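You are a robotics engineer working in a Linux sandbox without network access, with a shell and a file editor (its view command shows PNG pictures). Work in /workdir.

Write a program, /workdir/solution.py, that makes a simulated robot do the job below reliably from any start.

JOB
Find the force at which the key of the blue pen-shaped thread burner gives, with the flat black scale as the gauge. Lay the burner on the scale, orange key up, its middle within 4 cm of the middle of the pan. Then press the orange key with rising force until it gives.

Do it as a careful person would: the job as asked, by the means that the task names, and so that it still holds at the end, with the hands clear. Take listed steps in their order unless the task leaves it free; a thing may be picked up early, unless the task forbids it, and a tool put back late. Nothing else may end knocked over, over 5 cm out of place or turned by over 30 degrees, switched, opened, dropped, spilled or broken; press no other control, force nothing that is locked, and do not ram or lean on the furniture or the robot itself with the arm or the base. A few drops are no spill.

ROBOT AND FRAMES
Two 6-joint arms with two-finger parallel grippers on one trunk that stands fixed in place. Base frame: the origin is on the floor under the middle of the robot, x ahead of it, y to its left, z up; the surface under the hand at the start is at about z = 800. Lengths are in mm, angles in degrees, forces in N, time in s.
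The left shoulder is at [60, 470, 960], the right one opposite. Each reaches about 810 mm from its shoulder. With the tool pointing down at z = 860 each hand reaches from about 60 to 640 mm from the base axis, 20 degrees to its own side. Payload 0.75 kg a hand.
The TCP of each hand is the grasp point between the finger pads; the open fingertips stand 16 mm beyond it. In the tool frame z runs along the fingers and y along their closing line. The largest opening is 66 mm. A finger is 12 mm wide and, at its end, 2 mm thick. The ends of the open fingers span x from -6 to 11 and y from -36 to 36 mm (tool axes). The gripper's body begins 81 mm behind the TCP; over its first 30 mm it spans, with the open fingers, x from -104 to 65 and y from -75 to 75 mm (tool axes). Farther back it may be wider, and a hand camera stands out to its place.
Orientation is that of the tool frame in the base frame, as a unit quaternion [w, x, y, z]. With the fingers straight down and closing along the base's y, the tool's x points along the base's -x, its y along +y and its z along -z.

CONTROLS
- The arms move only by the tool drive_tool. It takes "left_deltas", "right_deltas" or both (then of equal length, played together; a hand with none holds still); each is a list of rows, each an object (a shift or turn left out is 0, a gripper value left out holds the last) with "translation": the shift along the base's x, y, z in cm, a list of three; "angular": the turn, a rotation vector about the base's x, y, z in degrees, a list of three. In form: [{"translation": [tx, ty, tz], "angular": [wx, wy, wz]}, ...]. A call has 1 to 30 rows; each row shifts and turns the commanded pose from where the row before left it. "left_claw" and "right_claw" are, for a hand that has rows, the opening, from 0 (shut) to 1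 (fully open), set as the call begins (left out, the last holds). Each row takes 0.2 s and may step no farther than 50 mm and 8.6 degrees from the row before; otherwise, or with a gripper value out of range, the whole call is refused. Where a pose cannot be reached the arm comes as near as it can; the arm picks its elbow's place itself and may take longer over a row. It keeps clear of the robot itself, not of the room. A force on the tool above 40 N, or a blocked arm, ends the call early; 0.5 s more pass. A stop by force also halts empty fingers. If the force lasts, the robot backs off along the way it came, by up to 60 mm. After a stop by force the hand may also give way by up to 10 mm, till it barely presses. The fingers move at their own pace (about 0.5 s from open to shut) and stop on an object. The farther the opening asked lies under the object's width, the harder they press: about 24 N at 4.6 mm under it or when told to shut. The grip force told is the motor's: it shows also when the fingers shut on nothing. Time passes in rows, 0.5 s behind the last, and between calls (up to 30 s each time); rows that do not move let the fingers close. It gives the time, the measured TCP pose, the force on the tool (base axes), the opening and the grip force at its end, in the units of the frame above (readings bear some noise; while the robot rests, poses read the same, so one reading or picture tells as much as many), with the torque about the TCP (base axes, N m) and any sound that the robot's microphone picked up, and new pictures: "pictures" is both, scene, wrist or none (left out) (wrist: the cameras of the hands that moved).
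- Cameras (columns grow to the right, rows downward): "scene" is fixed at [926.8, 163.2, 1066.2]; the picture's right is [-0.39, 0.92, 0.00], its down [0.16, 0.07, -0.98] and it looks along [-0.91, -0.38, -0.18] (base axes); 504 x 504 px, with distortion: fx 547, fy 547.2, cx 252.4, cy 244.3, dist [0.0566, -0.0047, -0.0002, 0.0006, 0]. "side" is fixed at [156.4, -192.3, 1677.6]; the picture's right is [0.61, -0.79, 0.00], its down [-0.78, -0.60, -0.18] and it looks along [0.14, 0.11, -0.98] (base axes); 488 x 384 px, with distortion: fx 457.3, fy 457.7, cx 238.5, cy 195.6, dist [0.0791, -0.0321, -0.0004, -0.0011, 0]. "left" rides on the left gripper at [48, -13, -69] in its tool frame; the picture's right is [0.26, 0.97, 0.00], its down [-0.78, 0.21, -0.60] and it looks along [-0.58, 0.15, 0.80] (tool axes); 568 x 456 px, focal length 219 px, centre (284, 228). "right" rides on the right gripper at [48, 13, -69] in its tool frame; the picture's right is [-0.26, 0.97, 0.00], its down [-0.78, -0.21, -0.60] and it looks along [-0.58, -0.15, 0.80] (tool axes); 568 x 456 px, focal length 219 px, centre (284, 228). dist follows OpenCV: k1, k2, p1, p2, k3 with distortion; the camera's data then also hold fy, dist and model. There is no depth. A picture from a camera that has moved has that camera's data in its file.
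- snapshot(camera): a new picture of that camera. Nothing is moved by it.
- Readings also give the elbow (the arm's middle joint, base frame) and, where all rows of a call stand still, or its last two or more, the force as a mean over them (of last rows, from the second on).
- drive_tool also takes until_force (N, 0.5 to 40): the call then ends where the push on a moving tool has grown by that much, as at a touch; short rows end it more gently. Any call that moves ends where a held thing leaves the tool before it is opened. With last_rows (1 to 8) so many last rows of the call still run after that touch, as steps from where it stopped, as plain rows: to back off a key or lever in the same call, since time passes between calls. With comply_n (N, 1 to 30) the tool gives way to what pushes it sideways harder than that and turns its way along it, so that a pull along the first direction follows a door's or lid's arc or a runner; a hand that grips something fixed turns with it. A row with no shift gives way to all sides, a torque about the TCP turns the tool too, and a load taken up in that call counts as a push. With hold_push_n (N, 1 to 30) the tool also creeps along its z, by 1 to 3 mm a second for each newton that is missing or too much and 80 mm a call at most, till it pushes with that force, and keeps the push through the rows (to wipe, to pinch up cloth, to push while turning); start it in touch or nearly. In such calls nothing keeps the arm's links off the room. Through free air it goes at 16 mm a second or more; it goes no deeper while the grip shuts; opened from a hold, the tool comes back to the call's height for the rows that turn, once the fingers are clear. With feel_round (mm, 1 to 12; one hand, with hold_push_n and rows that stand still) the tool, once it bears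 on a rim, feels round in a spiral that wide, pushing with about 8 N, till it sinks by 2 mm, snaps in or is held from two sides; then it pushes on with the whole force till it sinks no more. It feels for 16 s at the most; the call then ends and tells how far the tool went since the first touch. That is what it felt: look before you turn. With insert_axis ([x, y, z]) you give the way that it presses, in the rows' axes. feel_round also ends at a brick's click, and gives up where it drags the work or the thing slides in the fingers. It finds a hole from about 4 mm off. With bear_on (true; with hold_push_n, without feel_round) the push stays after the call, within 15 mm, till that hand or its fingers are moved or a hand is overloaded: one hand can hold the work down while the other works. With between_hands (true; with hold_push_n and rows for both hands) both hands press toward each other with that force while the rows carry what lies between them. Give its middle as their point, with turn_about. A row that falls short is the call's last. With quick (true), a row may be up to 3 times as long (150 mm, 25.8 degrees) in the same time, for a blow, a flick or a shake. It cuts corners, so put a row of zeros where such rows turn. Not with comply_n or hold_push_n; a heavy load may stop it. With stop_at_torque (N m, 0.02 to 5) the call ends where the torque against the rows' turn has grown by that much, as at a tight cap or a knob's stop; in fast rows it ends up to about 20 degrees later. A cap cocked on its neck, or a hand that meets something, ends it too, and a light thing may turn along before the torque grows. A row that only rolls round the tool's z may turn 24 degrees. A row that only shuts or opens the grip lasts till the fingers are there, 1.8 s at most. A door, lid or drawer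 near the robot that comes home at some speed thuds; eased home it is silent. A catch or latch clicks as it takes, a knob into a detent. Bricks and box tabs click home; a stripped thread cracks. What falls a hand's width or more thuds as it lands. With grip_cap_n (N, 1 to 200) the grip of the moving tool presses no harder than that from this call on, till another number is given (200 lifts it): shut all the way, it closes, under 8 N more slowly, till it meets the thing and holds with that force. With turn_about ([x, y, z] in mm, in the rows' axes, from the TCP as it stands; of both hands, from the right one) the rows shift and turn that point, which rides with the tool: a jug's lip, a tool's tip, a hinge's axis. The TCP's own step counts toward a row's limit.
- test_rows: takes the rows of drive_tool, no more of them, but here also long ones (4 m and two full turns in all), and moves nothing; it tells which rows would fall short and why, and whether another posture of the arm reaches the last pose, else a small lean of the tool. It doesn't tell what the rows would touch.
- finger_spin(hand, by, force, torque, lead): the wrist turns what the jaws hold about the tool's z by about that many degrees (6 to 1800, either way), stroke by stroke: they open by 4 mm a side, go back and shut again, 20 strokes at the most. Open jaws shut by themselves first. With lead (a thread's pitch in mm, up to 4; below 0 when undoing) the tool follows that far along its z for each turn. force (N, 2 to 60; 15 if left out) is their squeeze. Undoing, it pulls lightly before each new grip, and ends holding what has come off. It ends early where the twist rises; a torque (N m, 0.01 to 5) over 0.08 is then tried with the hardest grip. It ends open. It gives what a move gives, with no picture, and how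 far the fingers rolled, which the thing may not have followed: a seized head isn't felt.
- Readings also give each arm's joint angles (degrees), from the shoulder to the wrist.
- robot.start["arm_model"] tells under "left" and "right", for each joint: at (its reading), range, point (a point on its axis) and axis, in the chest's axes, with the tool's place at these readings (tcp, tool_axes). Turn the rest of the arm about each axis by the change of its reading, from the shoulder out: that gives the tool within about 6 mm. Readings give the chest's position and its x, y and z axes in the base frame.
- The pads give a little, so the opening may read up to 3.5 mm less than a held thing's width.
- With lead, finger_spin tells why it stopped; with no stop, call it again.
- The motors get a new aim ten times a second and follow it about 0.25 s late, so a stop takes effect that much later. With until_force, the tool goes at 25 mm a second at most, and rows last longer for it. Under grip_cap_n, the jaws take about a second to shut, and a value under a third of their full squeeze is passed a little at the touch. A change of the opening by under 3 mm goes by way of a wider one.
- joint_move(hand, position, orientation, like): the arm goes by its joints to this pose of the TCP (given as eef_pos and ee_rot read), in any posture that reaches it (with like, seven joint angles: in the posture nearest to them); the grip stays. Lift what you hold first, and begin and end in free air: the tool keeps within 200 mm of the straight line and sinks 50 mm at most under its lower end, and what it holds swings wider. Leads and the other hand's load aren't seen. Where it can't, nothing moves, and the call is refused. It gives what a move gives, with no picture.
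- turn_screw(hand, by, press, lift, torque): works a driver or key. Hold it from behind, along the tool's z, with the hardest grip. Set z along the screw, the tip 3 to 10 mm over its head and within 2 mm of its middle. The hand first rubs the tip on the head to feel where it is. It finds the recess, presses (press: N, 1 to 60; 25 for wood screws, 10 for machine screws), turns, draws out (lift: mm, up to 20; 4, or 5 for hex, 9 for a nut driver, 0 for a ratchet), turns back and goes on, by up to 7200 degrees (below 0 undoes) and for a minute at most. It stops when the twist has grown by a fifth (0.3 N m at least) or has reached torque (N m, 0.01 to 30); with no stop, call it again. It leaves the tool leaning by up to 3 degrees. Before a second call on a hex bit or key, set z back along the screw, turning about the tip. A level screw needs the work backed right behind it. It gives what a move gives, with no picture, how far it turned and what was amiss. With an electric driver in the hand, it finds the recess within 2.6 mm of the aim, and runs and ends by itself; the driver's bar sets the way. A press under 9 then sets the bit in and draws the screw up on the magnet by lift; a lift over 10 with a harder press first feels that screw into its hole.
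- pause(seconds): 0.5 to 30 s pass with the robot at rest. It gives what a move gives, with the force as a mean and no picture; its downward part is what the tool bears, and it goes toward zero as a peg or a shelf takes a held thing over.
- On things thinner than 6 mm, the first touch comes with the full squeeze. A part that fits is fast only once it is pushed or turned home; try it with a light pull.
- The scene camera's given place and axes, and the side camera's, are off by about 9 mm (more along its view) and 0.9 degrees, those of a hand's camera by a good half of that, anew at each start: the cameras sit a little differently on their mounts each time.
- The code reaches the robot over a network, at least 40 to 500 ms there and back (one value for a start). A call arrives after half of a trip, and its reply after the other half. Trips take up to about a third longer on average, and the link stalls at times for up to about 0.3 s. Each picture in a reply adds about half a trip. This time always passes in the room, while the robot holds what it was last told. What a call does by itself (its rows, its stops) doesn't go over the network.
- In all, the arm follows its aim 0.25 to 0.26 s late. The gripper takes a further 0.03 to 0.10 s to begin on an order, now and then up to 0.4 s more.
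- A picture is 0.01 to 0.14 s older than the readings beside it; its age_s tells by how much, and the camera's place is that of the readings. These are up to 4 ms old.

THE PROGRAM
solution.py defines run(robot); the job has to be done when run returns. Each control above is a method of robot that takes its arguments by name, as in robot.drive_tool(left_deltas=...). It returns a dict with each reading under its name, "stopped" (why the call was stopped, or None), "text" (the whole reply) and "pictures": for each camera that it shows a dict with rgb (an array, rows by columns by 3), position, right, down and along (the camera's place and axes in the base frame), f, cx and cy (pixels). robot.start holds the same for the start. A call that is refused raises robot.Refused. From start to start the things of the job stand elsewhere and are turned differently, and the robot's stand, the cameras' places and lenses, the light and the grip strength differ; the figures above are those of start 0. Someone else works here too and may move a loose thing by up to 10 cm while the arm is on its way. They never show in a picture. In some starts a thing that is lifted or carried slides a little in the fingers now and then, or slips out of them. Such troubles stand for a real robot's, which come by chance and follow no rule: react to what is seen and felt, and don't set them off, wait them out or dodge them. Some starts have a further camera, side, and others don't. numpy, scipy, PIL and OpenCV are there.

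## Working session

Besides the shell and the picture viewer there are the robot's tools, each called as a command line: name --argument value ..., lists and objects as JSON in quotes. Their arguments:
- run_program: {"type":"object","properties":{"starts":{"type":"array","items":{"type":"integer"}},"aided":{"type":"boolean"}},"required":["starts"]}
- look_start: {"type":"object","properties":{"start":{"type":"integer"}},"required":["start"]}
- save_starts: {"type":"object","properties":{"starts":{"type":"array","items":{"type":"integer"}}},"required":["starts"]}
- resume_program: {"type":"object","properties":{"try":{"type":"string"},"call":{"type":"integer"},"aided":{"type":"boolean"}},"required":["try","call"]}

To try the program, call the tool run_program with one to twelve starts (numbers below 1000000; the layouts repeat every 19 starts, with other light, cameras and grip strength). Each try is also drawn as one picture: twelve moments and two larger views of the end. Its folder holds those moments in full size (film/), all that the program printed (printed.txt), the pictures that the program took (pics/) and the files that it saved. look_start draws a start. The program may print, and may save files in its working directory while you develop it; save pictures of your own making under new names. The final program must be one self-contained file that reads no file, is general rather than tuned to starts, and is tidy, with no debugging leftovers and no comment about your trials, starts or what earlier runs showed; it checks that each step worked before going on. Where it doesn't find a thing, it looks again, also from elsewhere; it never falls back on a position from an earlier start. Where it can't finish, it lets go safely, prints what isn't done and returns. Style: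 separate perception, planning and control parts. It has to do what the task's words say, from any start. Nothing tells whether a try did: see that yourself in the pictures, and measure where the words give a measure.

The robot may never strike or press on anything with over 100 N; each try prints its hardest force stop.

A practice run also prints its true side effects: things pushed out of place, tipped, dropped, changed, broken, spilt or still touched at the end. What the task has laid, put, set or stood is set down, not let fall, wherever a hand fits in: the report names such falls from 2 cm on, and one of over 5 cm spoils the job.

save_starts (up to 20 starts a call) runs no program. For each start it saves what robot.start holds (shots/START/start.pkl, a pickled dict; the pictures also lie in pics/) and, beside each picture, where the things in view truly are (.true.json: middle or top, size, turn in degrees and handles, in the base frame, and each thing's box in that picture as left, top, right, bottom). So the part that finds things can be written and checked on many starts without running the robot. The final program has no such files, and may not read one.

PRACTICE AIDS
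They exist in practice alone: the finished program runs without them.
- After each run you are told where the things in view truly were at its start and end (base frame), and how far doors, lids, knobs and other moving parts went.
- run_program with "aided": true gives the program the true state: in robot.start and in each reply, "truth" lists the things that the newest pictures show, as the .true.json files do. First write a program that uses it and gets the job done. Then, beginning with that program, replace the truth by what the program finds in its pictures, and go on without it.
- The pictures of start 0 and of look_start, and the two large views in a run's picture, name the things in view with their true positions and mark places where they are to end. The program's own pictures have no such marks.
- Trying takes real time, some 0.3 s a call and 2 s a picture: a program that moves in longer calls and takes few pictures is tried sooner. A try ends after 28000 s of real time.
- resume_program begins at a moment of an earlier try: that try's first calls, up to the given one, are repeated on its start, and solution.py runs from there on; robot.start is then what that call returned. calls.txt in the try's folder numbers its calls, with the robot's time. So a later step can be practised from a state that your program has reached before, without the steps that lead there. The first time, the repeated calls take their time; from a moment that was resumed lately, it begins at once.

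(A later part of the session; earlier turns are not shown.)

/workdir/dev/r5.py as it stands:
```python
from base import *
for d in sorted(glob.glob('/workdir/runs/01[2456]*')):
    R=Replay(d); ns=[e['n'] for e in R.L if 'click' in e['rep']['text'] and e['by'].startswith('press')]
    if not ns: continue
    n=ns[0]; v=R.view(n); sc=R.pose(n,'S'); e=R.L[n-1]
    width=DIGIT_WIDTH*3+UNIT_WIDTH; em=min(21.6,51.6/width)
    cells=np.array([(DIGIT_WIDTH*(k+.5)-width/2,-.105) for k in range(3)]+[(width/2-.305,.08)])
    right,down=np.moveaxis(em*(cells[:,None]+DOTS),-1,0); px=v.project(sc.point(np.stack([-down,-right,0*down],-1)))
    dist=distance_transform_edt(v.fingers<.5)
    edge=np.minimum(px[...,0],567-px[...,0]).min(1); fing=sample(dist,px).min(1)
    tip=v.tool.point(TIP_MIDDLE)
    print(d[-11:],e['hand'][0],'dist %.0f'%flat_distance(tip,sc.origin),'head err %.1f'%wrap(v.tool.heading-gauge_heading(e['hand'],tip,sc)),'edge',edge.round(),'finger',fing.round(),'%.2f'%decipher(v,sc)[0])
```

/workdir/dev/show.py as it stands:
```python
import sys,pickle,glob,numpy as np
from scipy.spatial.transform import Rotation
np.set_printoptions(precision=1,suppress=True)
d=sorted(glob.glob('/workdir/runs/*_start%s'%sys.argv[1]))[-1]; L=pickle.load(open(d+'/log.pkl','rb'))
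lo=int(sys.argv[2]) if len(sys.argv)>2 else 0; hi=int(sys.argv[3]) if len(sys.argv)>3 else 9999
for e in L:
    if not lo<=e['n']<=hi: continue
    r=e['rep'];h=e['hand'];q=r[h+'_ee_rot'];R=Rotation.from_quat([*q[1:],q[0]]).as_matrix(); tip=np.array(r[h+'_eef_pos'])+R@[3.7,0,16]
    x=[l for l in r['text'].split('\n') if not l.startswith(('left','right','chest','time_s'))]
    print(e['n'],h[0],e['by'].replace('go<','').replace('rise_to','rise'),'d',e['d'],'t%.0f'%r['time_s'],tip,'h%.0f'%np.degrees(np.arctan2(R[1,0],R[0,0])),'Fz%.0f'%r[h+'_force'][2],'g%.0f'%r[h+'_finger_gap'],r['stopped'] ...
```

```bash
cd /workdir; cat runs/016_start82/printed.txt; python dev/show.py 82 | grep -n -E "click|come_over|shut_and" | cut -c1-200; python dev/r5.py | tail -30
```

```text
Looking again, as the burner does not lie as it did.
The key gives at about 1.43 N: between 142 g and 150 g on the scale, on top of the burner's own 48 g.
38:38 l travel<come_over_key d [  65.  -381.8 -115.2] t74 [358.5   8.3 880.3] h-91 Fz-5 g44  B [359.9 -12.1 836. ] h91 p6 r3 S [260.6 -11.5 825.6] h2 p-4 r-1 0.91=48
39:39 l come_over_key<measure d [ 1.8 -7.  -4.3] t76 [359.5   1.1 876.2] h-91 Fz-3 g44  B [359.7  -6.7 834. ] h92 p-3 r3 S [260.6 -11.9 825.7] h2 p-4 r-1 0.92=48
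40:40 l come_over_key<measure d [ -0.    7.5 -16.2] t77 [358.4   7.7 851.2] h-87 Fz2 g44  B [361.4  -5.5 832.5] h92 p-4 r3 S [262.3 -11.6 825.4] h2 p-3 r-1 0.91=48 S [262.3 -11.6 825.4] h2 p-3 r-1 0.9
41:41 l come_over_key<measure d [ 3.   2.3 -0.9] t79 [360.7   9.4 851. ] h-87 Fz0 g44  B [361.3  -5.9 833.2] h92 p-4 r3 S [262.2 -11.7 825.7] h2 p-4 r-1 0.91=48
42:42 l shut_and_weigh<measure<next_step d [0. 0. 0.] t82 [361.4   9.7 850.5] h-87 Fz0 g0  S [262.2 -11.8 825.5] h2 p-4 r-1 0.91=48
43:43 l press_until_click<measure<next_step d [ 0.  0. -1.] t83 [361.8   9.3 850.1] h-87 Fz2 g0  S [262.4 -11.8 825.4] h2 p-3 r-1 0.91=48
44:44 l press_until_click<measure<next_step d [ 0.   0.  -0.9] t84 [361.6   9.7 848.9] h-87 Fz2 g0  S [262.4 -11.7 825.6] h2 p-4 r-1 0.91=48
45:45 l press_until_click<measure<next_step d [ 0.   0.  -0.5] t85 [361.8   9.6 848.8] h-87 Fz1 g0  S [262.5 -11.8 825.4] h2 p-4 r-1 0.90=48
46:46 l press_until_click<measure<next_step d [ 0.   0.  -0.5] t86 [361.6  10.3 847.1] h-87 Fz2 g0  S [262.7 -11.9 825.5] h2 p-4 r-1 0.91=48
47:47 l press_until_click<measure<next_step d [ 0.   0.  -0.2] t87 [361.6  10.5 847. ] h-87 Fz2 g0  S [262.7 -11.8 825.5] h2 p-4 r-1 0.91=48
48:48 l press_until_click<measure<next_step d [ 0.   0.  -0.2] t88 [361.6  10.6 846.9] h-87 Fz1 g0  S [262.6 -11.9 825.3] h2 p-4 r-1 0.90=48
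49:49 l press_until_click<measure<next_step d [ 0.   0.  -0.2] t89 [361.6  10.6 846.9] h-87 Fz1 g0  S [262.6 -11.9 825.4] h2 p-3 r-0 0.90=48
50:50 l press_until_click<measure<next_step d [ 0.   0.  -0.2] t90 [361.7  10.6 846.8] h-87 Fz2 g0  S [262.8 -11.8 825.6] h2 p-3 r-1 0.91=48
51:51 l press_until_click<measure<next_step d [ 0.   0.  -0.2] t91 [361.6  10.7 846.7] h-87 Fz0 g0  S [262.7 -11.8 825.5] h2 p-3 r-1 0.90=48
52:52 l press_until_click<measure<next_step d [ 0.   0.  -0.2] t92 [361.6  10.8 846.7] h-87 Fz1 g0  S [262.6 -11.8 825.5] h2 p-3 r-1 0.91=48
53:53 l press_until_click<measure<next_step d [ 0.   0.  -0.2] t93 [361.6  10.8 846.7] h-87 Fz-2 g0  S [262.5 -11.8 825.4] h2 p-4 r-0 0.90=48
54:54 l press_until_click<measure<next_step d [ 0.   0.  -0.2] t94 [361.7  10.8 846.8] h-87 Fz-2 g0  S [262.6 -11.8 825.4] h2 p-4 r-1 0.90=48
55:55 l press_until_click<measure<next_step d [ 0.   0.  -0.2] t95 [361.8  10.7 846.9] h-87 Fz-1 g0  S [262.6 -11.8 825.6] h2 p-4 r-1 0.90=48
56:56 l press_until_click<measure<next_step d [ 0.   0.  -0.2] t96 [362.   10.7 847. ] h-87 Fz-1 g0  S [262.6 -11.8 825.3] h2 p-3 r-1 0.90=48
57:57 l press_until_click<measure<next_step d [ 0.   0.  -0.2] t96 [362.   10.6 847.1] h-87 Fz1 g0  S [262.7 -11.8 825.5] h2 p-3 r-1 0.91=48
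58:58 l press_until_click<measure<next_step d [ 0.   0.  -0.2] t98 [362.   10.7 847. ] h-87 Fz1 g0  S [262.7 -11.8 825.4] h2 p-3 r-1 0.91=48
59:59 l press_until_click<measure<next_step d [ 0.   0.  -0.2] t98 [362.   10.4 846.9] h-87 Fz1 g0  S [262.6 -11.8 825.6] h2 p-4 r-1 0.91=48
60:60 l press_until_click<measure<next_step d [ 0.   0.  -0.2] t100 [362.   10.5 846.9] h-87 Fz2 g0  S [262.7 -11.8 825.7] h2 p-4 r-1 0.91=48
61:61 l press_until_click<measure<next_step d [ 0.   0.  -0.2] t100 [361.9  10.5 846.8] h-87 Fz0 g0  S [262.6 -11.8 825.6] h2 p-4 r-1 0.90=48
62:62 l press_until_click<measure<next_step d [ 0.   0.  -0.2] t101 [361.9  10.6 846.7] h-87 Fz1 g0  S [262.7 -11.8 825.6] h2 p-4 r-1 0.91=48
63:63 l press_until_click<measure<next_step d [ 0.   0.  -0.2] t102 [361.8  10.6 846.7] h-87 Fz1 g0  S [262.6 -11.8 825.5] h2 p-4 r-1 0.90=48
64:64 l press_until_click<measure<next_step d [ 0.   0.  -0.2] t103 [361.8  10.6 846.6] h-87 Fz0 g0  S [262.7 -11.8 825.6] h2 p-4 r-1 0.91=48
65:65 l press_until_click<measure<next_step d [ 0.   0.  -0.2] t104 [361.8  10.6 846.6] h-87 Fz2 g0  S [262.8 -11.8 825.7] h2 p-4 r-1 0.90=48
66:66 l press_until_click<measure<next_step d [ 0.   0.  -0.2] t105 [361.5  10.9 844.8] h-87 Fz2 g0  S [262.6 -11.8 825.1] h2 p-4 r-1 0.90=48
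67:67 l press_until_click<measure<next_step d [ 0.   0.  -0.2] t106 [361.5  11.  844.5] h-87 Fz1 g0  S [262.7 -11.9 825.2] h2 p-3 r-0 0.90=48
68:68 l press_until_click<measure<next_step d [ 0.   0.  -0.2] t107 [361.5  11.1 844.5] h-87 Fz-0 g0  S [262.6 -11.8 825.1] h2 p-4 r-0 0.90=48
69:69 l press_until_click<measure<next_step d [ 0.   0.  -0.2] t108 [361.5  11.1 844.5] h-87 Fz1 g0  S [262.8 -11.9 825.2] h2 p-3 r-1 0.91=48
70:70 l press_until_click<measure<next_step d [ 0.   0.  -0.2] t109 [361.5  11.2 844.5] h-87 Fz-1 g0  S [262.6 -11.8 825.1] h2 p-4 r-0 0.91=48
71:71 l press_until_click<measure<next_step d [ 0.   0.  -0.2] t110 [361.5  11.2 844.5] h-87 Fz0 g0  S [262.7 -11.8 825.2] h2 p-3 r-1 0.91=48
72:72 l press_until_click<measure<next_step d [ 0.   0.  -0.2] t111 [361.5  11.2 844.5] h-87 Fz-1 g0  S [262.7 -11.8 825.2] h2 p-3 r-1 0.90=48
73:73 l press_until_click<measure<next_step d [ 0.   0.  -0.2] t112 [361.5  11.1 844.6] h-87 Fz-1 g0  S [262.6 -11.9 825.3] h2 p-4 r-1 0.91=48
74:74 l press_until_click<measure<next_step d [ 0.   0.  -0.2] t113 [361.6  11.1 844.7] h-87 Fz-0 g0  S [262.6 -11.9 825.4] h2 p-4 r-1 0.90=48
75:75 l press_until_click<measure<next_step d [ 0.   0.  -0.2] t114 [361.9  10.7 844.7] h-87 Fz2 g0  S [262.7 -11.9 825.4] h2 p-3 r-1 0.90=48
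76:76 l press_until_click<measure<next_step d [ 0.   0.  -0.2] t115 [361.9  10.7 844.6] h-87 Fz0 g0  S [262.8 -11.9 825.4] h2 p-3 r-1 0.91=48
77:77 l press_until_click<measure<next_step d [ 0.   0.  -0.2] t116 [361.8  10.7 844.6] h-87 Fz1 g0  S [262.7 -11.9 825.4] h2 p-3 r-1 0.90=48
78:78 l press_until_click<measure<next_step d [ 0.   0.  -0.2] t117 [361.9  10.6 844.6] h-87 Fz2 g0  S [262.8 -11.8 825.5] h2 p-4 r-1 0.91=48
79:79 l press_until_click<measure<next_step d [ 0.   0.  -0.2] t118 [361.8  10.6 844.5] h-87 Fz1 g0  S [262.7 -11.9 825.4] h2 p-3 r-1 0.91=48
80:80 l press_until_click<measure<next_step d [ 0.   0.  -0.2] t119 [361.8  10.6 844.4] h-87 Fz1 g0  S [262.6 -11.9 825.2] h2 p-4 r-1 0.90=48
81:81 l press_until_click<measure<next_step d [ 0.   0.  -0.2] t120 [361.8  10.5 844.4] h-87 Fz2 g0  S [262.7 -11.9 825.4] h2 p-3 r-1 0.91=48
82:82 l press_until_click<measure<next_step d [ 0.   0.  -0.2] t121 [361.8  10.6 844.3] h-87 Fz2 g0  S [262.7 -11.8 825.4] h2 p-4 r-1 0.91=48
83:83 l press_until_click<measure<next_step d [ 0.   0.  -0.2] t122 [361.9  10.6 844.2] h-87 Fz2 g0  S [262.9 -11.9 825.5] h2 p-3 r-1 0.90=48
84:84 l press_until_click<measure<next_step d [ 0.   0.  -0.2] t123 [361.9  10.7 844.1] h-87 Fz1 g0  S [262.9 -11.8 825.5] h2 p-3 r-1 0.90=48
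85:85 l press_until_click<measure<next_step d [ 0.   0.  -0.2] t124 [362.   10.7 844.1] h-87 Fz1 g0  S [262.8 -11.8 825.4] h2 p-4 r-1 0.90=48
86:86 l press_until_click<measure<next_step d [ 0.   0.  -0.2] t125 [362.1  10.4 844. ] h-87 Fz3 g0  S [262.8 -11.8 825.4] h2 p-4 r-1 0.91=48
87:87 l press_until_click<measure<next_step d [ 0.   0.  -0.2] t126 [362.1  10.4 843.9] h-87 Fz1 g0  S [262.8 -11.8 825.3] h2 p-4 r-1 0.90=48
88:88 l press_until_click<measure<next_step d [ 0.   0.  -0.2] t126 [362.1  10.4 843.8] h-87 Fz1 g0  S [262.9 -11.8 825.4] h2 p-3 r-1 0.91=48
89:89 l press_until_click<measure<next_step d [ 0.   0.  -0.2] t128 [362.2  10.4 843.8] h-87 Fz1 g0  S [262.9 -11.8 825.4] h2 p-3 r-1 0.90=48
90:90 l press_until_click<measure<next_step d [ 0.   0.  -0.2] t128 [362.2  10.4 843.7] h-87 Fz1 g0  S [263.  -11.8 825.4] h2 p-3 r-1 0.91=48
91:91 l press_until_click<measure<next_step d [ 0.   0.  -0.2] t129 [362.2  10.4 843.7] h-87 Fz1 g0  S [262.9 -11.8 825.4] h2 p-4 r-1 0.91=48
92:92 l press_until_click<measure<next_step d [ 0.   0.  -0.2] t130 [362.1  10.5 843.7] h-87 Fz1 g0  S [262.8 -11.7 825.5] h2 p-3 r-1 0.91=48
93:93 l press_until_click<measure<next_step d [ 0.   0.  -0.2] t131 [362.2  10.5 843.7] h-87 Fz2 g0  S [262.8 -11.7 825.5] h2 p-4 r-1 0.91=48
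94:94 l press_until_click<measure<next_step d [ 0.   0.  -0.2] t132 [362.4  10.2 843.6] h-87 Fz2 g0  S [262.8 -11.8 825.6] h2 p-4 r-1 0.91=48
95:95 l press_until_click<measure<next_step d [ 0.   0.  -0.2] t133 [362.4  10.3 843.5] h-87 Fz2 g0  S [262.8 -11.7 825.6] h2 p-4 r-1 0.91=48
96:96 l press_until_click<measure<next_step d [ 0.   0.  -0.2] t134 [362.4  10.3 843.4] h-87 Fz2 g0  S [262.7 -11.8 825.5] h2 p-4 r-0 0.90=48
97:97 l press_until_click<measure<next_step d [ 0.   0.  -0.2] t135 [362.4  10.3 843.3] h-87 Fz2 g0  S [262.7 -11.8 825.5] h2 p-3 r-1 0.90=48
98:98 l press_until_click<measure<next_step d [ 0.   0.  -0.2] t136 [362.4  10.3 843.2] h-87 Fz2 g0  S [262.7 -11.8 825.5] h2 p-4 r-1 0.90=48
99:99 l press_until_click<measure<next_step d [ 0.   0.  -0.2] t137 [362.4  10.4 843.2] h-87 Fz2 g0  S [262.7 -11.7 825.6] h2 p-4 r-1 0.90=48
100:100 l press_until_click<measure<next_step d [ 0.   0.  -0.2] t138 [362.4  10.1 843. ] h-87 Fz1 g0  S [262.6 -12.  825.4] h2 p-3 r-1 0.90=48
101:101 l press_until_click<measure<next_step d [ 0.   0.  -0.2] t139 [362.8   9.5 842.8] h-87 Fz4 g0  S [262.8 -11.8 825.4] h2 p-3 r-1 0.90=48
102:102 l press_until_click<measure<next_step d [ 0.   0.  -0.2] t140 [362.7   9.6 842.6] h-87 Fz4 g0  S [262.8 -11.8 825.6] h2 p-4 r-1 0.91=48
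103:103 l press_until_click<measure<next_step d [ 0.   0.  -0.2] t141 [362.6   9.7 842.4] h-87 Fz3 g0  S [262.7 -11.8 825.5] h2 p-4 r-1 0.91=48
104:104 l press_until_click<measure<next_step d [ 0.   0.  -0.2] t142 [362.5   9.8 842.2] h-87 Fz2 g0  S [262.8 -11.8 825.5] h2 p-4 r-1 0.90=48
105:105 l press_until_click<measure<next_step d [ 0.   0.  -0.2] t143 [362.4   9.9 842.1] h-87 Fz2 g0  S [262.7 -11.7 825.4] h2 p-4 r-1 0.90=48
106:106 l press_until_click<measure<next_step d [ 0.   0.  -0.2] t144 [362.3   9.9 841.9] h-87 Fz3 g0  S [262.8 -11.8 825.5] h2 p-3 r-1 0.90=48
107:107 l press_until_click<measure<next_step d [ 0.   0.  -0.2] t145 [362.3  10.  841.8] h-87 Fz3 g0  S [262.9 -11.8 825.5] h2 p-4 r-1 0.88=121
108:108 l press_until_click<measure<next_step d [0. 0. 0.] t146 [362.2  10.  841.7] h-87 Fz2 g0  S [262.9 -11.8 825.5] h2 p-4 r-1 0.88=127
109:109 l press_until_click<measure<next_step d [ 0.   0.  -0.2] t146 [362.1   9.9 841.6] h-87 Fz2 g0  S [262.8 -11.9 825.4] h2 p-4 r-1 0.88=131
110:110 l press_until_click<measure<next_step d [ 0.   0.  -0.2] t148 [362.1   9.9 841.6] h-87 Fz-0 g0  S [262.8 -11.9 825.5] h2 p-4 r-1 0.88=134
111:111 l press_until_click<measure<next_step d [ 0.   0.  -0.2] t148 [362.1   9.8 841.6] h-87 Fz3 g0  S [262.8 -11.9 825.5] h2 p-3 r-1 0.88=130
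112:112 l press_until_click<measure<next_step d [ 0.   0.  -0.2] t149 [362.1   9.8 841.5] h-87 Fz2 g0  S [262.6 -11.9 825.3] h2 p-4 r-1 0.87=136
113:113 l press_until_click<measure<next_step d [ 0.   0.  -0.2] t150 [362.2   9.8 841.5] h-87 Fz2 g0  S [262.7 -11.9 825.3] h2 p-4 r-1 0.87=135
114:114 l press_until_click<measure<next_step d [ 0.   0.  -0.2] t151 [362.2   9.7 841.5] h-87 Fz2 g0  S [262.8 -11.9 825.5] h2 p-3 r-1 0.88=134
115:115 l press_until_click<measure<next_step d [ 0.   0.  -0.2] t152 [362.3   9.6 841.5] h-87 Fz4 g0  S [262.7 -11.9 825.5] h2 p-4 r-1 0.88=137
116:116 l press_until_click<measure<next_step d [ 0.   0.  -0.2] t153 [362.4   9.6 840.1] h-87 Fz4 g0  heard: click S [262.7 -11.9 825.5] h2 p-4 r-1 0.35=8
120:120 l travel<come_over_key d [-4.8  2.3 -1.3] t158 [360.    9.2 879.5] h-86 Fz2 g43  B [358.7  -4.7 835.2] h92 p-4 r2 S [260.8 -12.  825.9] h2 p-4 r-1 0.92=48
121:121 l come_over_key<measure d [-1.5  1.6 -6.6] t160 [358.1  11.5 874.1] h-86 Fz0 g43  B [358.6  -4.3 834.8] h92 p-3 r2 S [260.9 -11.7 825.9] h2 p-4 r-1 0.92=48
122:122 l come_over_key<measure d [  0.3  -0.4 -13.5] t161 [358.8  10.3 866.4] h-86 Fz2 g43  B [359.2  -4.2 834.2] h92 p-4 r2 S [261.4 -12.1 825.8] h2 p-4 r-1 0.92=48
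123:123 l come_over_key<measure d [  0.1   1.  -11.5] t163 [359.3  11.8 855. ] h-86 Fz2 g43  B [360.   -3.8 833.4] h92 p-4 r2 S [262.2 -11.8 825.4] h2 p-4 r-1 0.91=48
124:124 l come_over_key<measure d [ 0.5 -0.  -4. ] t164 [359.4  11.6 853.5] h-85 Fz1 g43  B [360.1  -3.7 833.6] h92 p-4 r2 S [262.3 -11.9 825.5] h2 p-4 r-1 0.90=48
125:125 l shut_and_weigh<measure<next_step d [0. 0. 0.] t167 [359.2  11.9 851.6] h-85 Fz2 g0  S [262.5 -11.7 825.2] h2 p-3 r-1 0.91=48
126:126 l press_until_click<measure<next_step d [ 0.   0.  -1.2] t168 [359.5  11.6 851.3] h-85 Fz2 g0  S [262.4 -11.7 825. ] h2 p-4 r-1 0.90=48
127:127 l press_until_click<measure<next_step d [ 0.   0.  -1.2] t168 [359.5  11.6 851.2] h-85 Fz0 g0  S [262.5 -11.8 825.1] h2 p-4 r-1 0.90=48
128:128 l press_until_click<measure<next_step d [ 0.   0.  -1.1] t170 [359.7  11.3 851.1] h-85 Fz2 g0  S [262.6 -11.7 825.3] h2 p-3 r-1 0.90=48
129:129 l press_until_click<measure<next_step d [ 0.   0.  -1.1] t170 [359.7  10.9 851.2] h-85 Fz1 g0  S [262.4 -12.1 825.3] h2 p-3 r-1 0.91=48
130:130 l press_until_click<measure<next_step d [ 0.   0.  -1.1] t172 [359.9  10.6 851.1] h-85 Fz2 g0  S [262.5 -12.1 825.5] h2 p-3 r-1 0.91=48
131:131 l press_until_click<measure<next_step d [-0.   0.6  0. ] t172 [359.9  10.7 851.1] h-85 Fz2 g0  S [262.4 -12.  825.5] h2 p-4 r-1 0.91=48
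132:132 l press_until_click<measure<next_step d [ 0.   0.  -1.1] t173 [360.   10.7 849.8] h-86 Fz2 g0  S [262.6 -11.8 825.5] h2 p-4 r-1 0.91=48
133:133 l press_until_click<measure<next_step d [ 0.   0.  -0.7] t174 [359.9  10.8 849.7] h-86 Fz-0 g0  S [262.4 -11.8 825.4] h2 p-4 r-1 0.90=48
134:134 l press_until_click<measure<next_step d [ 0.   0.  -0.7] t175 [359.9  10.8 849.7] h-86 Fz2 g0  S [262.5 -11.8 825.5] h2 p-4 r-1 0.90=48
135:135 l press_until_click<measure<next_step d [ 0.   0.  -0.7] t176 [360.3  10.3 849.6] h-86 Fz3 g0  S [262.6 -11.8 825.5] h2 p-4 r-1 0.90=48
136:136 l press_until_click<measure<next_step d [-0.2  0.8  0. ] t178 [359.5  11.3 847.2] h-86 Fz1 g0  S [262.4 -11.8 825.3] h2 p-4 r-1 0.90=48
137:137 l press_until_click<measure<next_step d [ 0.   0.  -0.2] t178 [359.4  11.4 847. ] h-86 Fz1 g0  S [262.5 -11.8 825.4] h2 p-4 r-1 0.90=48
138:138 l press_until_click<measure<next_step d [ 0.   0.  -0.2] t180 [359.2  12.2 846. ] h-86 Fz3 g0  S [262.6 -11.6 825.5] h2 p-3 r-1 0.91=48
139:139 l press_until_click<measure<next_step d [ 0.   0.  -0.2] t180 [358.9  12.5 844.7] h-86 Fz1 g0  S [262.7 -11.7 825.2] h2 p-3 r-1 0.91=48
140:140 l press_until_click<measure<next_step d [ 0.   0.  -0.2] t181 [358.7  12.6 844.7] h-86 Fz-0 g0  S [262.5 -11.7 825.3] h2 p-3 r-1 0.91=48
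141:141 l press_until_click<measure<next_step d [ 0.   0.  -0.2] t182 [358.7  12.7 844.7] h-86 Fz-0 g0  S [262.5 -11.7 825.3] h2 p-4 r-1 0.91=48
142:142 l press_until_click<measure<next_step d [ 0.   0.  -0.2] t183 [358.7  12.7 844.7] h-86 Fz-0 g0  S [262.6 -11.8 825.4] h2 p-4 r-1 0.90=48
143:143 l press_until_click<measure<next_step d [ 0.   0.  -0.2] t184 [358.7  12.8 844.7] h-86 Fz-1 g0  S [262.7 -11.7 825.5] h2 p-3 r-1 0.90=48
< truncated lines 106-147 >
...359.5  12.1 841.9] h-85 Fz2 g0  S [262.9 -11.8 825.6] h2 p-4 r-1 0.93=123
186:186 l press_until_click<measure<next_step d [ 0.   0.  -0.2] t225 [359.5  12.1 841.9] h-85 Fz2 g0  S [262.9 -11.8 825.7] h2 p-4 r-1 0.93=126
187:187 l press_until_click<measure<next_step d [ 0.   0.  -0.2] t226 [359.5  12.1 841.8] h-85 Fz1 g0  S [262.9 -11.8 825.7] h2 p-4 r-1 0.92=129
188:188 l press_until_click<measure<next_step d [ 0.   0.  -0.2] t227 [359.5  12.1 841.8] h-85 Fz3 g0  S [262.9 -11.8 825.7] h2 p-4 r-1 0.92=132
189:189 l press_until_click<measure<next_step d [ 0.   0.  -0.2] t228 [359.4  12.1 841.7] h-85 Fz1 g0  S [262.9 -11.9 825.7] h2 p-4 r-1 0.91=138
190:190 l press_until_click<measure<next_step d [ 0.   0.  -0.2] t229 [359.7  11.9 841.5] h-85 Fz3 g0  S [263.1 -11.8 825.4] h2 p-3 r-1 0.90=144
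191:191 l press_until_click<measure<next_step d [ 0.   0.  -0.2] t230 [359.6  11.9 841.4] h-85 Fz3 g0  S [263.1 -11.8 825.6] h2 p-3 r-1 0.90=154
192:192 l press_until_click<measure<next_step d [0. 0. 0.] t231 [359.6  11.9 841.1] h-85 Fz3 g0  S [262.9 -11.8 825.2] h2 p-3 r-1 0.89=162
193:193 l press_until_click<measure<next_step d [0. 0. 0.] t232 [359.5  12.  841. ] h-85 Fz2 g0  S [263.  -11.7 825.3] h2 p-3 r-1 0.88=169
194:194 l press_until_click<measure<next_step d [0. 0. 0.] t233 [359.5  12.  840.9] h-85 Fz2 g0  S [262.9 -11.8 825.2] h2 p-3 r-1 0.87=175
195:195 l press_until_click<measure<next_step d [ 0.   0.  -0.2] t234 [359.5  12.  840.8] h-85 Fz3 g0  S [263.1 -11.8 825.4] h2 p-3 r-1 0.86=181
196:196 l press_until_click<measure<next_step d [ 0.   0.  -0.2] t235 [359.5  12.  840.7] h-85 Fz4 g0  S [263.1 -11.8 825.4] h2 p-3 r-1 0.37=1101
197:197 l press_until_click<measure<next_step d [ 0.   0.  -0.2] t236 [359.5  12.1 840.6] h-85 Fz4 g0  heard: click S [263.1 -11.8 825.4] h2 p-3 r-1 0.39=1181
201:201 l travel<come_over_key d [-3.8  1.9 -1.3] t241 [358.   12.5 879.7] h-85 Fz1 g44  B [357.6  -2.9 835.3] h92 p-3 r2 S [260.6 -11.7 825.6] h2 p-4 r-0 0.92=48
202:202 l come_over_key<measure d [-0.6  0.  -6.7] t242 [357.5  13.2 874.5] h-85 Fz1 g44  B [357.9  -2.8 835.1] h92 p-4 r2 S [261.1 -11.9 825.8] h2 p-4 r-1 0.91=48
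203:203 l come_over_key<measure d [  0.1  -0.5 -13.8] t244 [358.   12.2 866.5] h-85 Fz2 g44  B [358.3  -2.2 833.8] h92 p-3 r1 S [261.5 -11.7 825.5] h2 p-4 r-1 0.91=48
204:204 l come_over_key<measure d [ -0.1   1.  -11.9] t245 [356.9  13.4 855.3] h-85 Fz2 g44  B [358.6  -1.7 832.8] h93 p-3 r3 S [262.  -11.6 825.2] h2 p-4 r-1 0.91=48
205:205 l come_over_key<measure d [ 1.6  0.2 -4.6] t246 [357.7  12.4 855.4] h-85 Fz2 g44  B [359.   -2.1 833.5] h93 p-4 r3 S [262.3 -11.7 825.5] h2 p-4 r-1 0.91=48
206:206 l shut_and_weigh<measure<next_step d [0. 0. 0.] t249 [358.   12.  854.4] h-84 Fz0 g0  S [262.1 -11.6 825.5] h2 p-4 r-1 0.91=48
207:207 l press_until_click<measure<next_step d [0.5 0.7 0. ] t250 [358.3  12.2 854.3] h-84 Fz1 g0  S [262.2 -11.8 825.5] h2 p-4 r-1 0.91=48
208:208 l press_until_click<measure<next_step d [0.3 0.6 0. ] t251 [358.5  12.3 854.3] h-84 Fz2 g0  S [262.1 -12.  825.5] h2 p-4 r-1 0.91=48
209:209 l press_until_click<measure<next_step d [0.2 0.6 0. ] t252 [358.9  12.7 854.2] h-84 Fz2 g0  S [262.3 -11.9 825.4] h2 p-3 r-1 0.90=48
210:210 l press_until_click<measure<next_step d [ 0.   0.  -1.2] t253 [359.1  13.  853.8] h-84 Fz3 g0  S [262.2 -11.9 825.5] h2 p-4 r-1 0.91=48
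211:211 l press_until_click<measure<next_step d [ 0.   0.  -1.2] t254 [359.4  13.2 853.1] h-84 Fz3 g0  S [262.4 -11.8 825.7] h2 p-4 r-1 0.91=48
212:212 l press_until_click<measure<next_step d [ 0.   0.  -1.2] t255 [358.7  14.2 850.8] h-84 Fz2 g0  S [262.3 -11.8 825.5] h2 p-4 r-1 0.91=48
213:213 l press_until_click<measure<next_step d [ 0.  0. -1.] t256 [358.9  14.2 850.2] h-84 Fz3 g0  S [262.6 -11.8 825.5] h2 p-4 r-0 0.91=48
214:214 l press_until_click<measure<next_step d [ 0.   0.  -0.8] t257 [358.4  14.5 848.9] h-84 Fz2 g0  S [262.5 -11.9 825.4] h2 p-4 r-1 0.91=48
215:215 l press_until_click<measure<next_step d [ 0.   0.  -0.4] t258 [358.4  14.6 848.7] h-84 Fz1 g0  S [262.6 -11.9 825.5] h2 p-4 r-1 0.91=48
216:216 l press_until_click<measure<next_step d [ 0.2 -0.6  0. ] t259 [358.4  14.7 848.6] h-84 Fz1 g0  S [262.6 -11.8 825.6] h2 p-4 r-1 0.91=48
217:217 l press_until_click<measure<next_step d [ 0.3 -0.6  0. ] t260 [358.4  14.6 848.7] h-84 Fz-3 g0  S [262.6 -11.9 825.5] h2 p-3 r-1 0.91=48
218:218 l press_until_click<measure<next_step d [ 0.2 -0.6  0. ] t261 [359.2  13.7 850.3] h-84 Fz-3 g0  S [262.5 -11.8 825.6] h2 p-4 r-1 0.90=48
219:219 l press_until_click<measure<next_step d [ 0.   0.  -0.9] t262 [359.4  13.3 850.7] h-84 Fz-3 g0  S [262.5 -11.8 825.6] h2 p-4 r-1 0.91=48
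220:220 l press_until_click<measure<next_step d [ 0.  0. -1.] t263 [359.6  12.7 851.1] h-84 Fz-3 g0  S [262.6 -11.9 825.4] h2 p-3 r-1 0.91=48
221:221 l press_until_click<measure<next_step d [ 0.   0.  -1.1] t264 [359.7  12.6 851.2] h-84 Fz1 g0  S [262.4 -11.8 825.4] h2 p-4 r-1 0.91=48
222:222 l press_until_click<measure<next_step d [ 0.   0.  -1.2] t265 [359.9  12.3 851.2] h-84 Fz3 g0  S [262.4 -11.9 825.5] h2 p-4 r-1 0.90=48
223:223 l press_until_click<measure<next_step d [-0.5  0.6  0. ] t266 [360.8  11.3 850.8] h-84 Fz5 g0  S [262.8 -11.9 825.3] h2 p-3 r-1 0.91=48
224:224 l press_until_click<measure<next_step d [-0.9  1.1  0. ] t266 [358.8  13.8 846.3] h-84 Fz4 g0  S [262.5 -11.8 825.3] h2 p-4 r-1 0.90=48
225:225 l press_until_click<measure<next_step d [ 0.   0.  -0.2] t267 [358.7  13.9 846.1] h-84 Fz3 g0  S [262.6 -11.8 825.5] h2 p-4 r-1 0.91=48
226:226 l press_until_click<measure<next_step d [ 0.   0.  -0.2] t268 [358.7  14.  845.9] h-84 Fz2 g0  S [262.6 -11.8 825.3] h2 p-4 r-0 0.91=48
227:227 l press_until_click<measure<next_step d [ 0.   0.  -0.2] t269 [358.7  14.  845.8] h-84 Fz3 g0  S [262.5 -11.8 825.3] h2 p-4 r-1 0.91=48
228:228 l press_until_click<measure<next_step d [ 0.   0.  -0.2] t270 [358.9  13.8 845.5] h-84 Fz2 g0  S [262.7 -12.  825.2] h2 p-4 r-1 0.90=48
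229:229 l press_until_click<measure<next_step d [ 0.   0.  -0.2] t271 [358.8  13.8 845.4] h-84 Fz2 g0  S [262.7 -12.1 825.3] h2 p-4 r-1 0.91=48
230:230 l press_until_click<measure<next_step d [ 0.   0.  -0.2] t272 [358.7  13.8 845.3] h-84 Fz2 g0  S [262.8 -12.1 825.4] h2 p-4 r-1 0.91=48
231:231 l press_until_click<measure<next_step d [ 0.   0.  -0.2] t273 [358.8  13.7 845.2] h-84 Fz3 g0  S [262.7 -12.1 825.3] h2 p-4 r-1 0.90=48
232:232 l press_until_click<measure<next_step d [ 0.   0.  -0.2] t274 [358.7  13.8 845. ] h-84 Fz2 g0  S [262.8 -12.  825.2] h2 p-3 r-1 0.90=48
233:233 l press_until_click<measure<next_step d [ 0.   0.  -0.2] t275 [358.8  14.2 844.8] h-84 Fz2 g0  S [263.1 -11.7 825.3] h2 p-3 r-1 0.91=48
234:234 l press_until_click<measure<next_step d [ 0.   0.  -0.2] t276 [358.9  14.1 844.6] h-84 Fz4 g0  S [263.1 -11.8 825.3] h2 p-4 r-1 0.91=48
235:235 l press_until_click<measure<next_step d [ 0.   0.  -0.2] t277 [358.8  14.3 844.5] h-84 Fz3 g0  S [262.9 -11.7 825.4] h2 p-4 r-1 0.90=48
236:236 l press_until_click<measure<next_step d [ 0.   0.  -0.2] t278 [358.8  14.3 844.3] h-84 Fz1 g0  S [262.9 -11.8 825.3] h2 p-3 r-1 0.90=48
237:237 l press_until_click<measure<next_step d [ 0.   0.  -0.2] t279 [358.8  14.3 844.4] h-84 Fz0 g0  S [262.9 -11.8 825.3] h2 p-4 r-1 0.91=48
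238:238 l press_until_click<measure<next_step d [ 0.   0.  -0.2] t280 [358.8  14.3 844.3] h-84 Fz1 g0  S [262.9 -11.8 825.3] h2 p-4 r-1 0.91=48
239:239 l press_until_click<measure<next_step d [ 0.   0.  -0.2] t281 [358.6  14.6 844.4] h-84 Fz1 g0  S [262.7 -11.5 825.5] h2 p-3 r-1 0.91=48
240:240 l press_until_click<measure<next_step d [ 0.   0.  -0.2] t282 [358.8  14.2 844.2] h-84 Fz3 g0  S [262.8 -11.6 825.3] h2 p-3 r-1 0.91=48
241:241 l press_until_click<measure<next_step d [ 0.   0.  -0.2] t283 [358.7  14.3 844. ] h-84 Fz3 g0  S [262.8 -11.5 825.4] h2 p-4 r-1 0.90=48
242:242 l press_until_click<measure<next_step d [ 0.   0.  -0.2] t284 [358.5  14.  843.7] h-84 Fz2 g0  S [262.7 -11.9 825.4] h2 p-4 r-1 0.90=48
243:243 l press_until_click<measure<next_step d [ 0.   0.  -0.2] t285 [358.4  14.1 843.5] h-84 Fz2 g0  S [262.7 -11.9 825.4] h2 p-4 r-1 0.90=48
244:244 l press_until_click<measure<next_step d [ 0.   0.  -0.2] t286 [358.4  14.1 843.3] h-84 Fz1 g0  S [263.  -12.  825.5] h2 p-3 r-1 0.91=48
245:245 l press_until_click<measure<next_step d [ 0.   0.  -0.2] t287 [358.3  14.2 843.2] h-84 Fz1 g0  S [263.  -11.9 825.5] h2 p-3 r-1 0.91=48
246:246 l press_until_click<measure<next_step d [ 0.   0.  -0.2] t288 [358.3  14.1 843.2] h-84 Fz1 g0  S [262.7 -12.  825.2] h2 p-4 r-0 0.91=48
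247:247 l press_until_click<measure<next_step d [ 0.   0.  -0.2] t289 [358.3  14.  843. ] h-84 Fz2 g0  S [262.9 -11.8 825.4] h2 p-3 r-1 0.91=48
248:248 l press_until_click<measure<next_step d [ 0.   0.  -0.2] t290 [358.2  14.1 842.8] h-85 Fz4 g0  S [262.7 -11.6 825.3] h2 p-4 r-1 0.91=48
249:249 l press_until_click<measure<next_step d [ 0.   0.  -0.2] t290 [358.1  14.2 842.7] h-85 Fz1 g0  S [262.7 -11.6 825.3] h2 p-4 r-1 0.90=48
250:250 l press_until_click<measure<next_step d [ 0.   0.  -0.2] t292 [358.   14.2 842.5] h-85 Fz2 g0  S [262.6 -11.6 825.2] h2 p-4 r-1 0.90=48
251:251 l press_until_click<measure<next_step d [ 0.   0.  -0.2] t292 [358.3  14.1 842.5] h-85 Fz1 g0  S [263.  -11.7 825.3] h2 p-3 r-1 0.90=48
252:252 l press_until_click<measure<next_step d [ 0.   0.  -0.2] t293 [358.4  13.9 842.4] h-85 Fz4 g0  S [263.  -11.7 825.3] h2 p-4 r-1 0.90=48
253:253 l press_until_click<measure<next_step d [ 0.   0.  -0.2] t294 [358.3  13.9 842.2] h-85 Fz4 g0  S [263.  -11.7 825.4] h2 p-4 r-1 0.90=48
254:254 l press_until_click<measure<next_step d [ 0.   0.  -0.2] t295 [358.3  14.1 842. ] h-85 Fz3 g0  S [262.9 -11.7 825.2] h2 p-4 r-0 0.90=48
255:255 l press_until_click<measure<next_step d [ 0.   0.  -0.2] t296 [358.2  14.2 841.7] h-85 Fz4 g0  S [262.9 -11.5 825.2] h2 p-4 r-1 0.91=114
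256:256 l press_until_click<measure<next_step d [0. 0. 0.] t297 [358.2  14.2 841.6] h-85 Fz3 g0  S [262.9 -11.5 825.3] h2 p-4 r-1 0.93=129
257:257 l press_until_click<measure<next_step d [0. 0. 0.] t298 [358.1  14.3 841.4] h-85 Fz4 g0  S [262.9 -11.5 825.2] h2 p-3 r-1 0.93=137
258:258 l press_until_click<measure<next_step d [0. 0. 0.] t299 [358.1  14.4 841.3] h-85 Fz2 g0  S [262.9 -11.5 825.2] h2 p-3 r-1 0.91=144
259:259 l press_until_click<measure<next_step d [0. 0. 0.] t300 [358.1  14.5 841.2] h-85 Fz2 g0  S [263.  -11.4 825.2] h2 p-3 r-1 0.93=150
260:260 l press_until_click<measure<next_step d [ 0.   0.  -0.2] t301 [358.2  14.4 841.4] h-85 Fz3 g0  S [263.1 -11.6 825.5] h2 p-4 r-1 0.93=155
261:261 l press_until_click<measure<next_step d [ 0.   0.  -0.2] t302 [358.2  14.4 841.4] h-85 Fz0 g0  S [263.2 -11.6 825.6] h2 p-3 r-1 0.93=159
262:262 l press_until_click<measure<next_step d [ 0.   0.  -0.2] t303 [358.2  14.4 841.4] h-85 Fz1 g0  S [263.3 -11.6 825.8] h2 p-3 r-1 0.93=158
263:263 l press_until_click<measure<next_step d [ 0.   0.  -0.2] t304 [358.2  14.4 841.4] h-85 Fz0 g0  S [263.1 -11.6 825.6] h2 p-3 r-1 0.92=158
264:264 l press_until_click<measure<next_step d [ 0.   0.  -0.2] t305 [358.2  14.4 841.4] h-84 Fz3 g0  S [263.1 -11.8 825.5] h2 p-4 r-1 0.93=159
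265:265 l press_until_click<measure<next_step d [ 0.   0.  -0.2] t306 [358.3  14.4 841.3] h-84 Fz1 g0  S [263.1 -11.8 825.5] h2 p-4 r-1 0.92=161
266:266 l press_until_click<measure<next_step d [ 0.   0.  -0.2] t307 [358.3  14.4 841.3] h-84 Fz2 g0  S [263.1 -11.8 825.5] h2 p-4 r-0 0.92=163
267:267 l press_until_click<measure<next_step d [ 0.   0.  -0.2] t308 [358.3  14.3 841.3] h-84 Fz3 g0  S [263.2 -11.8 825.6] h2 p-4 r-1 0.92=166
268:268 l press_until_click<measure<next_step d [ 0.   0.  -0.2] t309 [358.3  14.3 841.2] h-84 Fz2 g0  S [263.3 -11.8 825.7] h2 p-3 r-1 0.92=168
269:269 l press_until_click<measure<next_step d [ 0.   0.  -0.2] t310 [358.5  14.1 841.1] h-84 Fz4 g0  S [263.3 -11.9 825.4] h2 p-3 r-1 0.93=171
270:270 l press_until_click<measure<next_step d [ 0.   0.  -0.2] t311 [358.6  13.9 841. ] h-84 Fz5 g0  S [263.2 -11.9 825.7] h2 p-3 r-0 0.92=181
271:271 l press_until_click<measure<next_step d [0. 0. 0.] t312 [358.5  14.  840.6] h-85 Fz4 g0  S [262.9 -11.5 825.3] h2 p-4 r-1 0.92=190
272:272 l press_until_click<measure<next_step d [0. 0. 0.] t312 [358.4  14.  840.5] h-85 Fz3 g0  heard: click S [262.9 -11.4 825.4] h2 p-4 r-1 0.91=198
012_start57 l dist 91 head err 6.4 edge [123. 113. 102.  74.] finger [22. 38. 57. 93.] 0.93
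012_start58 l dist 104 head err -0.1 edge [76. 65. 51. 19.] finger [ 35.  53.  73. 113.] 0.91
012_start59 r dist 117 head err 2.9 edge [19. 40. 59. 80.] finger [132. 106.  84.  55.] 0.95
012_start60 r dist 99 head err -2.0 edge [57. 71. 84. 94.] finger [112.  90.  70.  47.] 0.94
012_start61 l dist 106 head err 0.7 edge [100.  90.  80.  53.] finger [ 37.  52.  69. 103.] 0.94
012_start62 l dist 98 head err 3.3 edge [103.  87.  69.  30.] finger [ 27.  48.  70. 113.] 0.95
012_start63 l dist 95 head err 4.6 edge [118. 103.  85.  47.] finger [ 31.  50.  72. 111.] 0.92
012_start64 l dist 101 head err 1.1 edge [92. 80. 67. 34.] finger [ 47.  64.  83. 124.] 0.93
012_start65 l dist 92 head err 5.7 edge [134. 123. 110.  82.] finger [ 34.  51.  70. 106.] 0.95
012_start66 r dist 99 head err -2.0 edge [69. 81. 91. 99.] finger [118.  97.  79.  58.] 0.94
012_start67 l dist 97 head err 3.0 edge [124. 112.  98.  67.] finger [ 48.  66.  86. 123.] 0.95
012_start68 l dist 101 head err 1.7 edge [90. 80. 68. 39.] finger [ 25.  43.  63. 104.] 0.93
014_start69 l dist 107 head err 0.4 edge [110. 100.  88.  60.] finger [ 43.  60.  78. 112.] 0.95
014_start70 l dist 107 head err 0.2 edge [118. 107.  95.  68.] finger [ 36.  52.  70. 104.] 0.92
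014_start73 l dist 106 head err -0.4 edge [84. 74. 62. 32.] finger [ 35.  53.  73. 113.] 0.92
015_start71 l dist 116 head err -1.7 edge [66. 50. 33. -7.] finger [ 39.  58.  79. 121.] 0.88
015_start74 l dist 100 head err -0.8 edge [79. 64. 47.  8.] finger [ 49.  68.  89. 134.] 0.92
015_start78 r dist 107 head err 1.1 edge [ 65.  78.  90. 101.] finger [120.  99.  81.  60.] 0.89
015_start79 r dist 102 head err -0.1 edge [55. 71. 85. 98.] finger [104.  81.  60.  34.] 0.95
016_start80 l dist 99 head err 1.0 edge [101.  92.  82.  55.] finger [ 39.  55.  72. 108.] 0.93
016_start82 l dist 102 head err -0.3 edge [ 77.  58.  35. -14.] finger [ 26.  49.  75. 124.] 0.36
016_start83 l dist 101 head err 0.6 edge [98. 89. 78. 52.] finger [ 34.  49.  67. 102.] 0.94
016_start84 l dist 94 head err -1.2 edge [107.  95.  82.  50.] finger [ 55.  72.  92. 132.] 0.94
016_start85 r dist 98 head err -0.4 edge [ 74.  86.  96. 103.] finger [127. 106.  87.  66.] 0.94
016_start86 l dist 99 head err -0.2 edge [109.  95.  79.  47.] finger [ 37.  56.  78. 118.] 0.95
016_start87 l dist 98 head err 0.2 edge [96. 87. 76. 48.] finger [ 40.  58.  78. 119.] 0.91
016_start88 l dist 102 head err 0.5 edge [93. 83. 72. 43.] finger [ 62.  78.  97. 136.] 0.92
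016_start89 l dist 104 head err -0.8 edge [114. 106.  97.  73.] finger [ 60.  75.  90. 123.] 0.94
```

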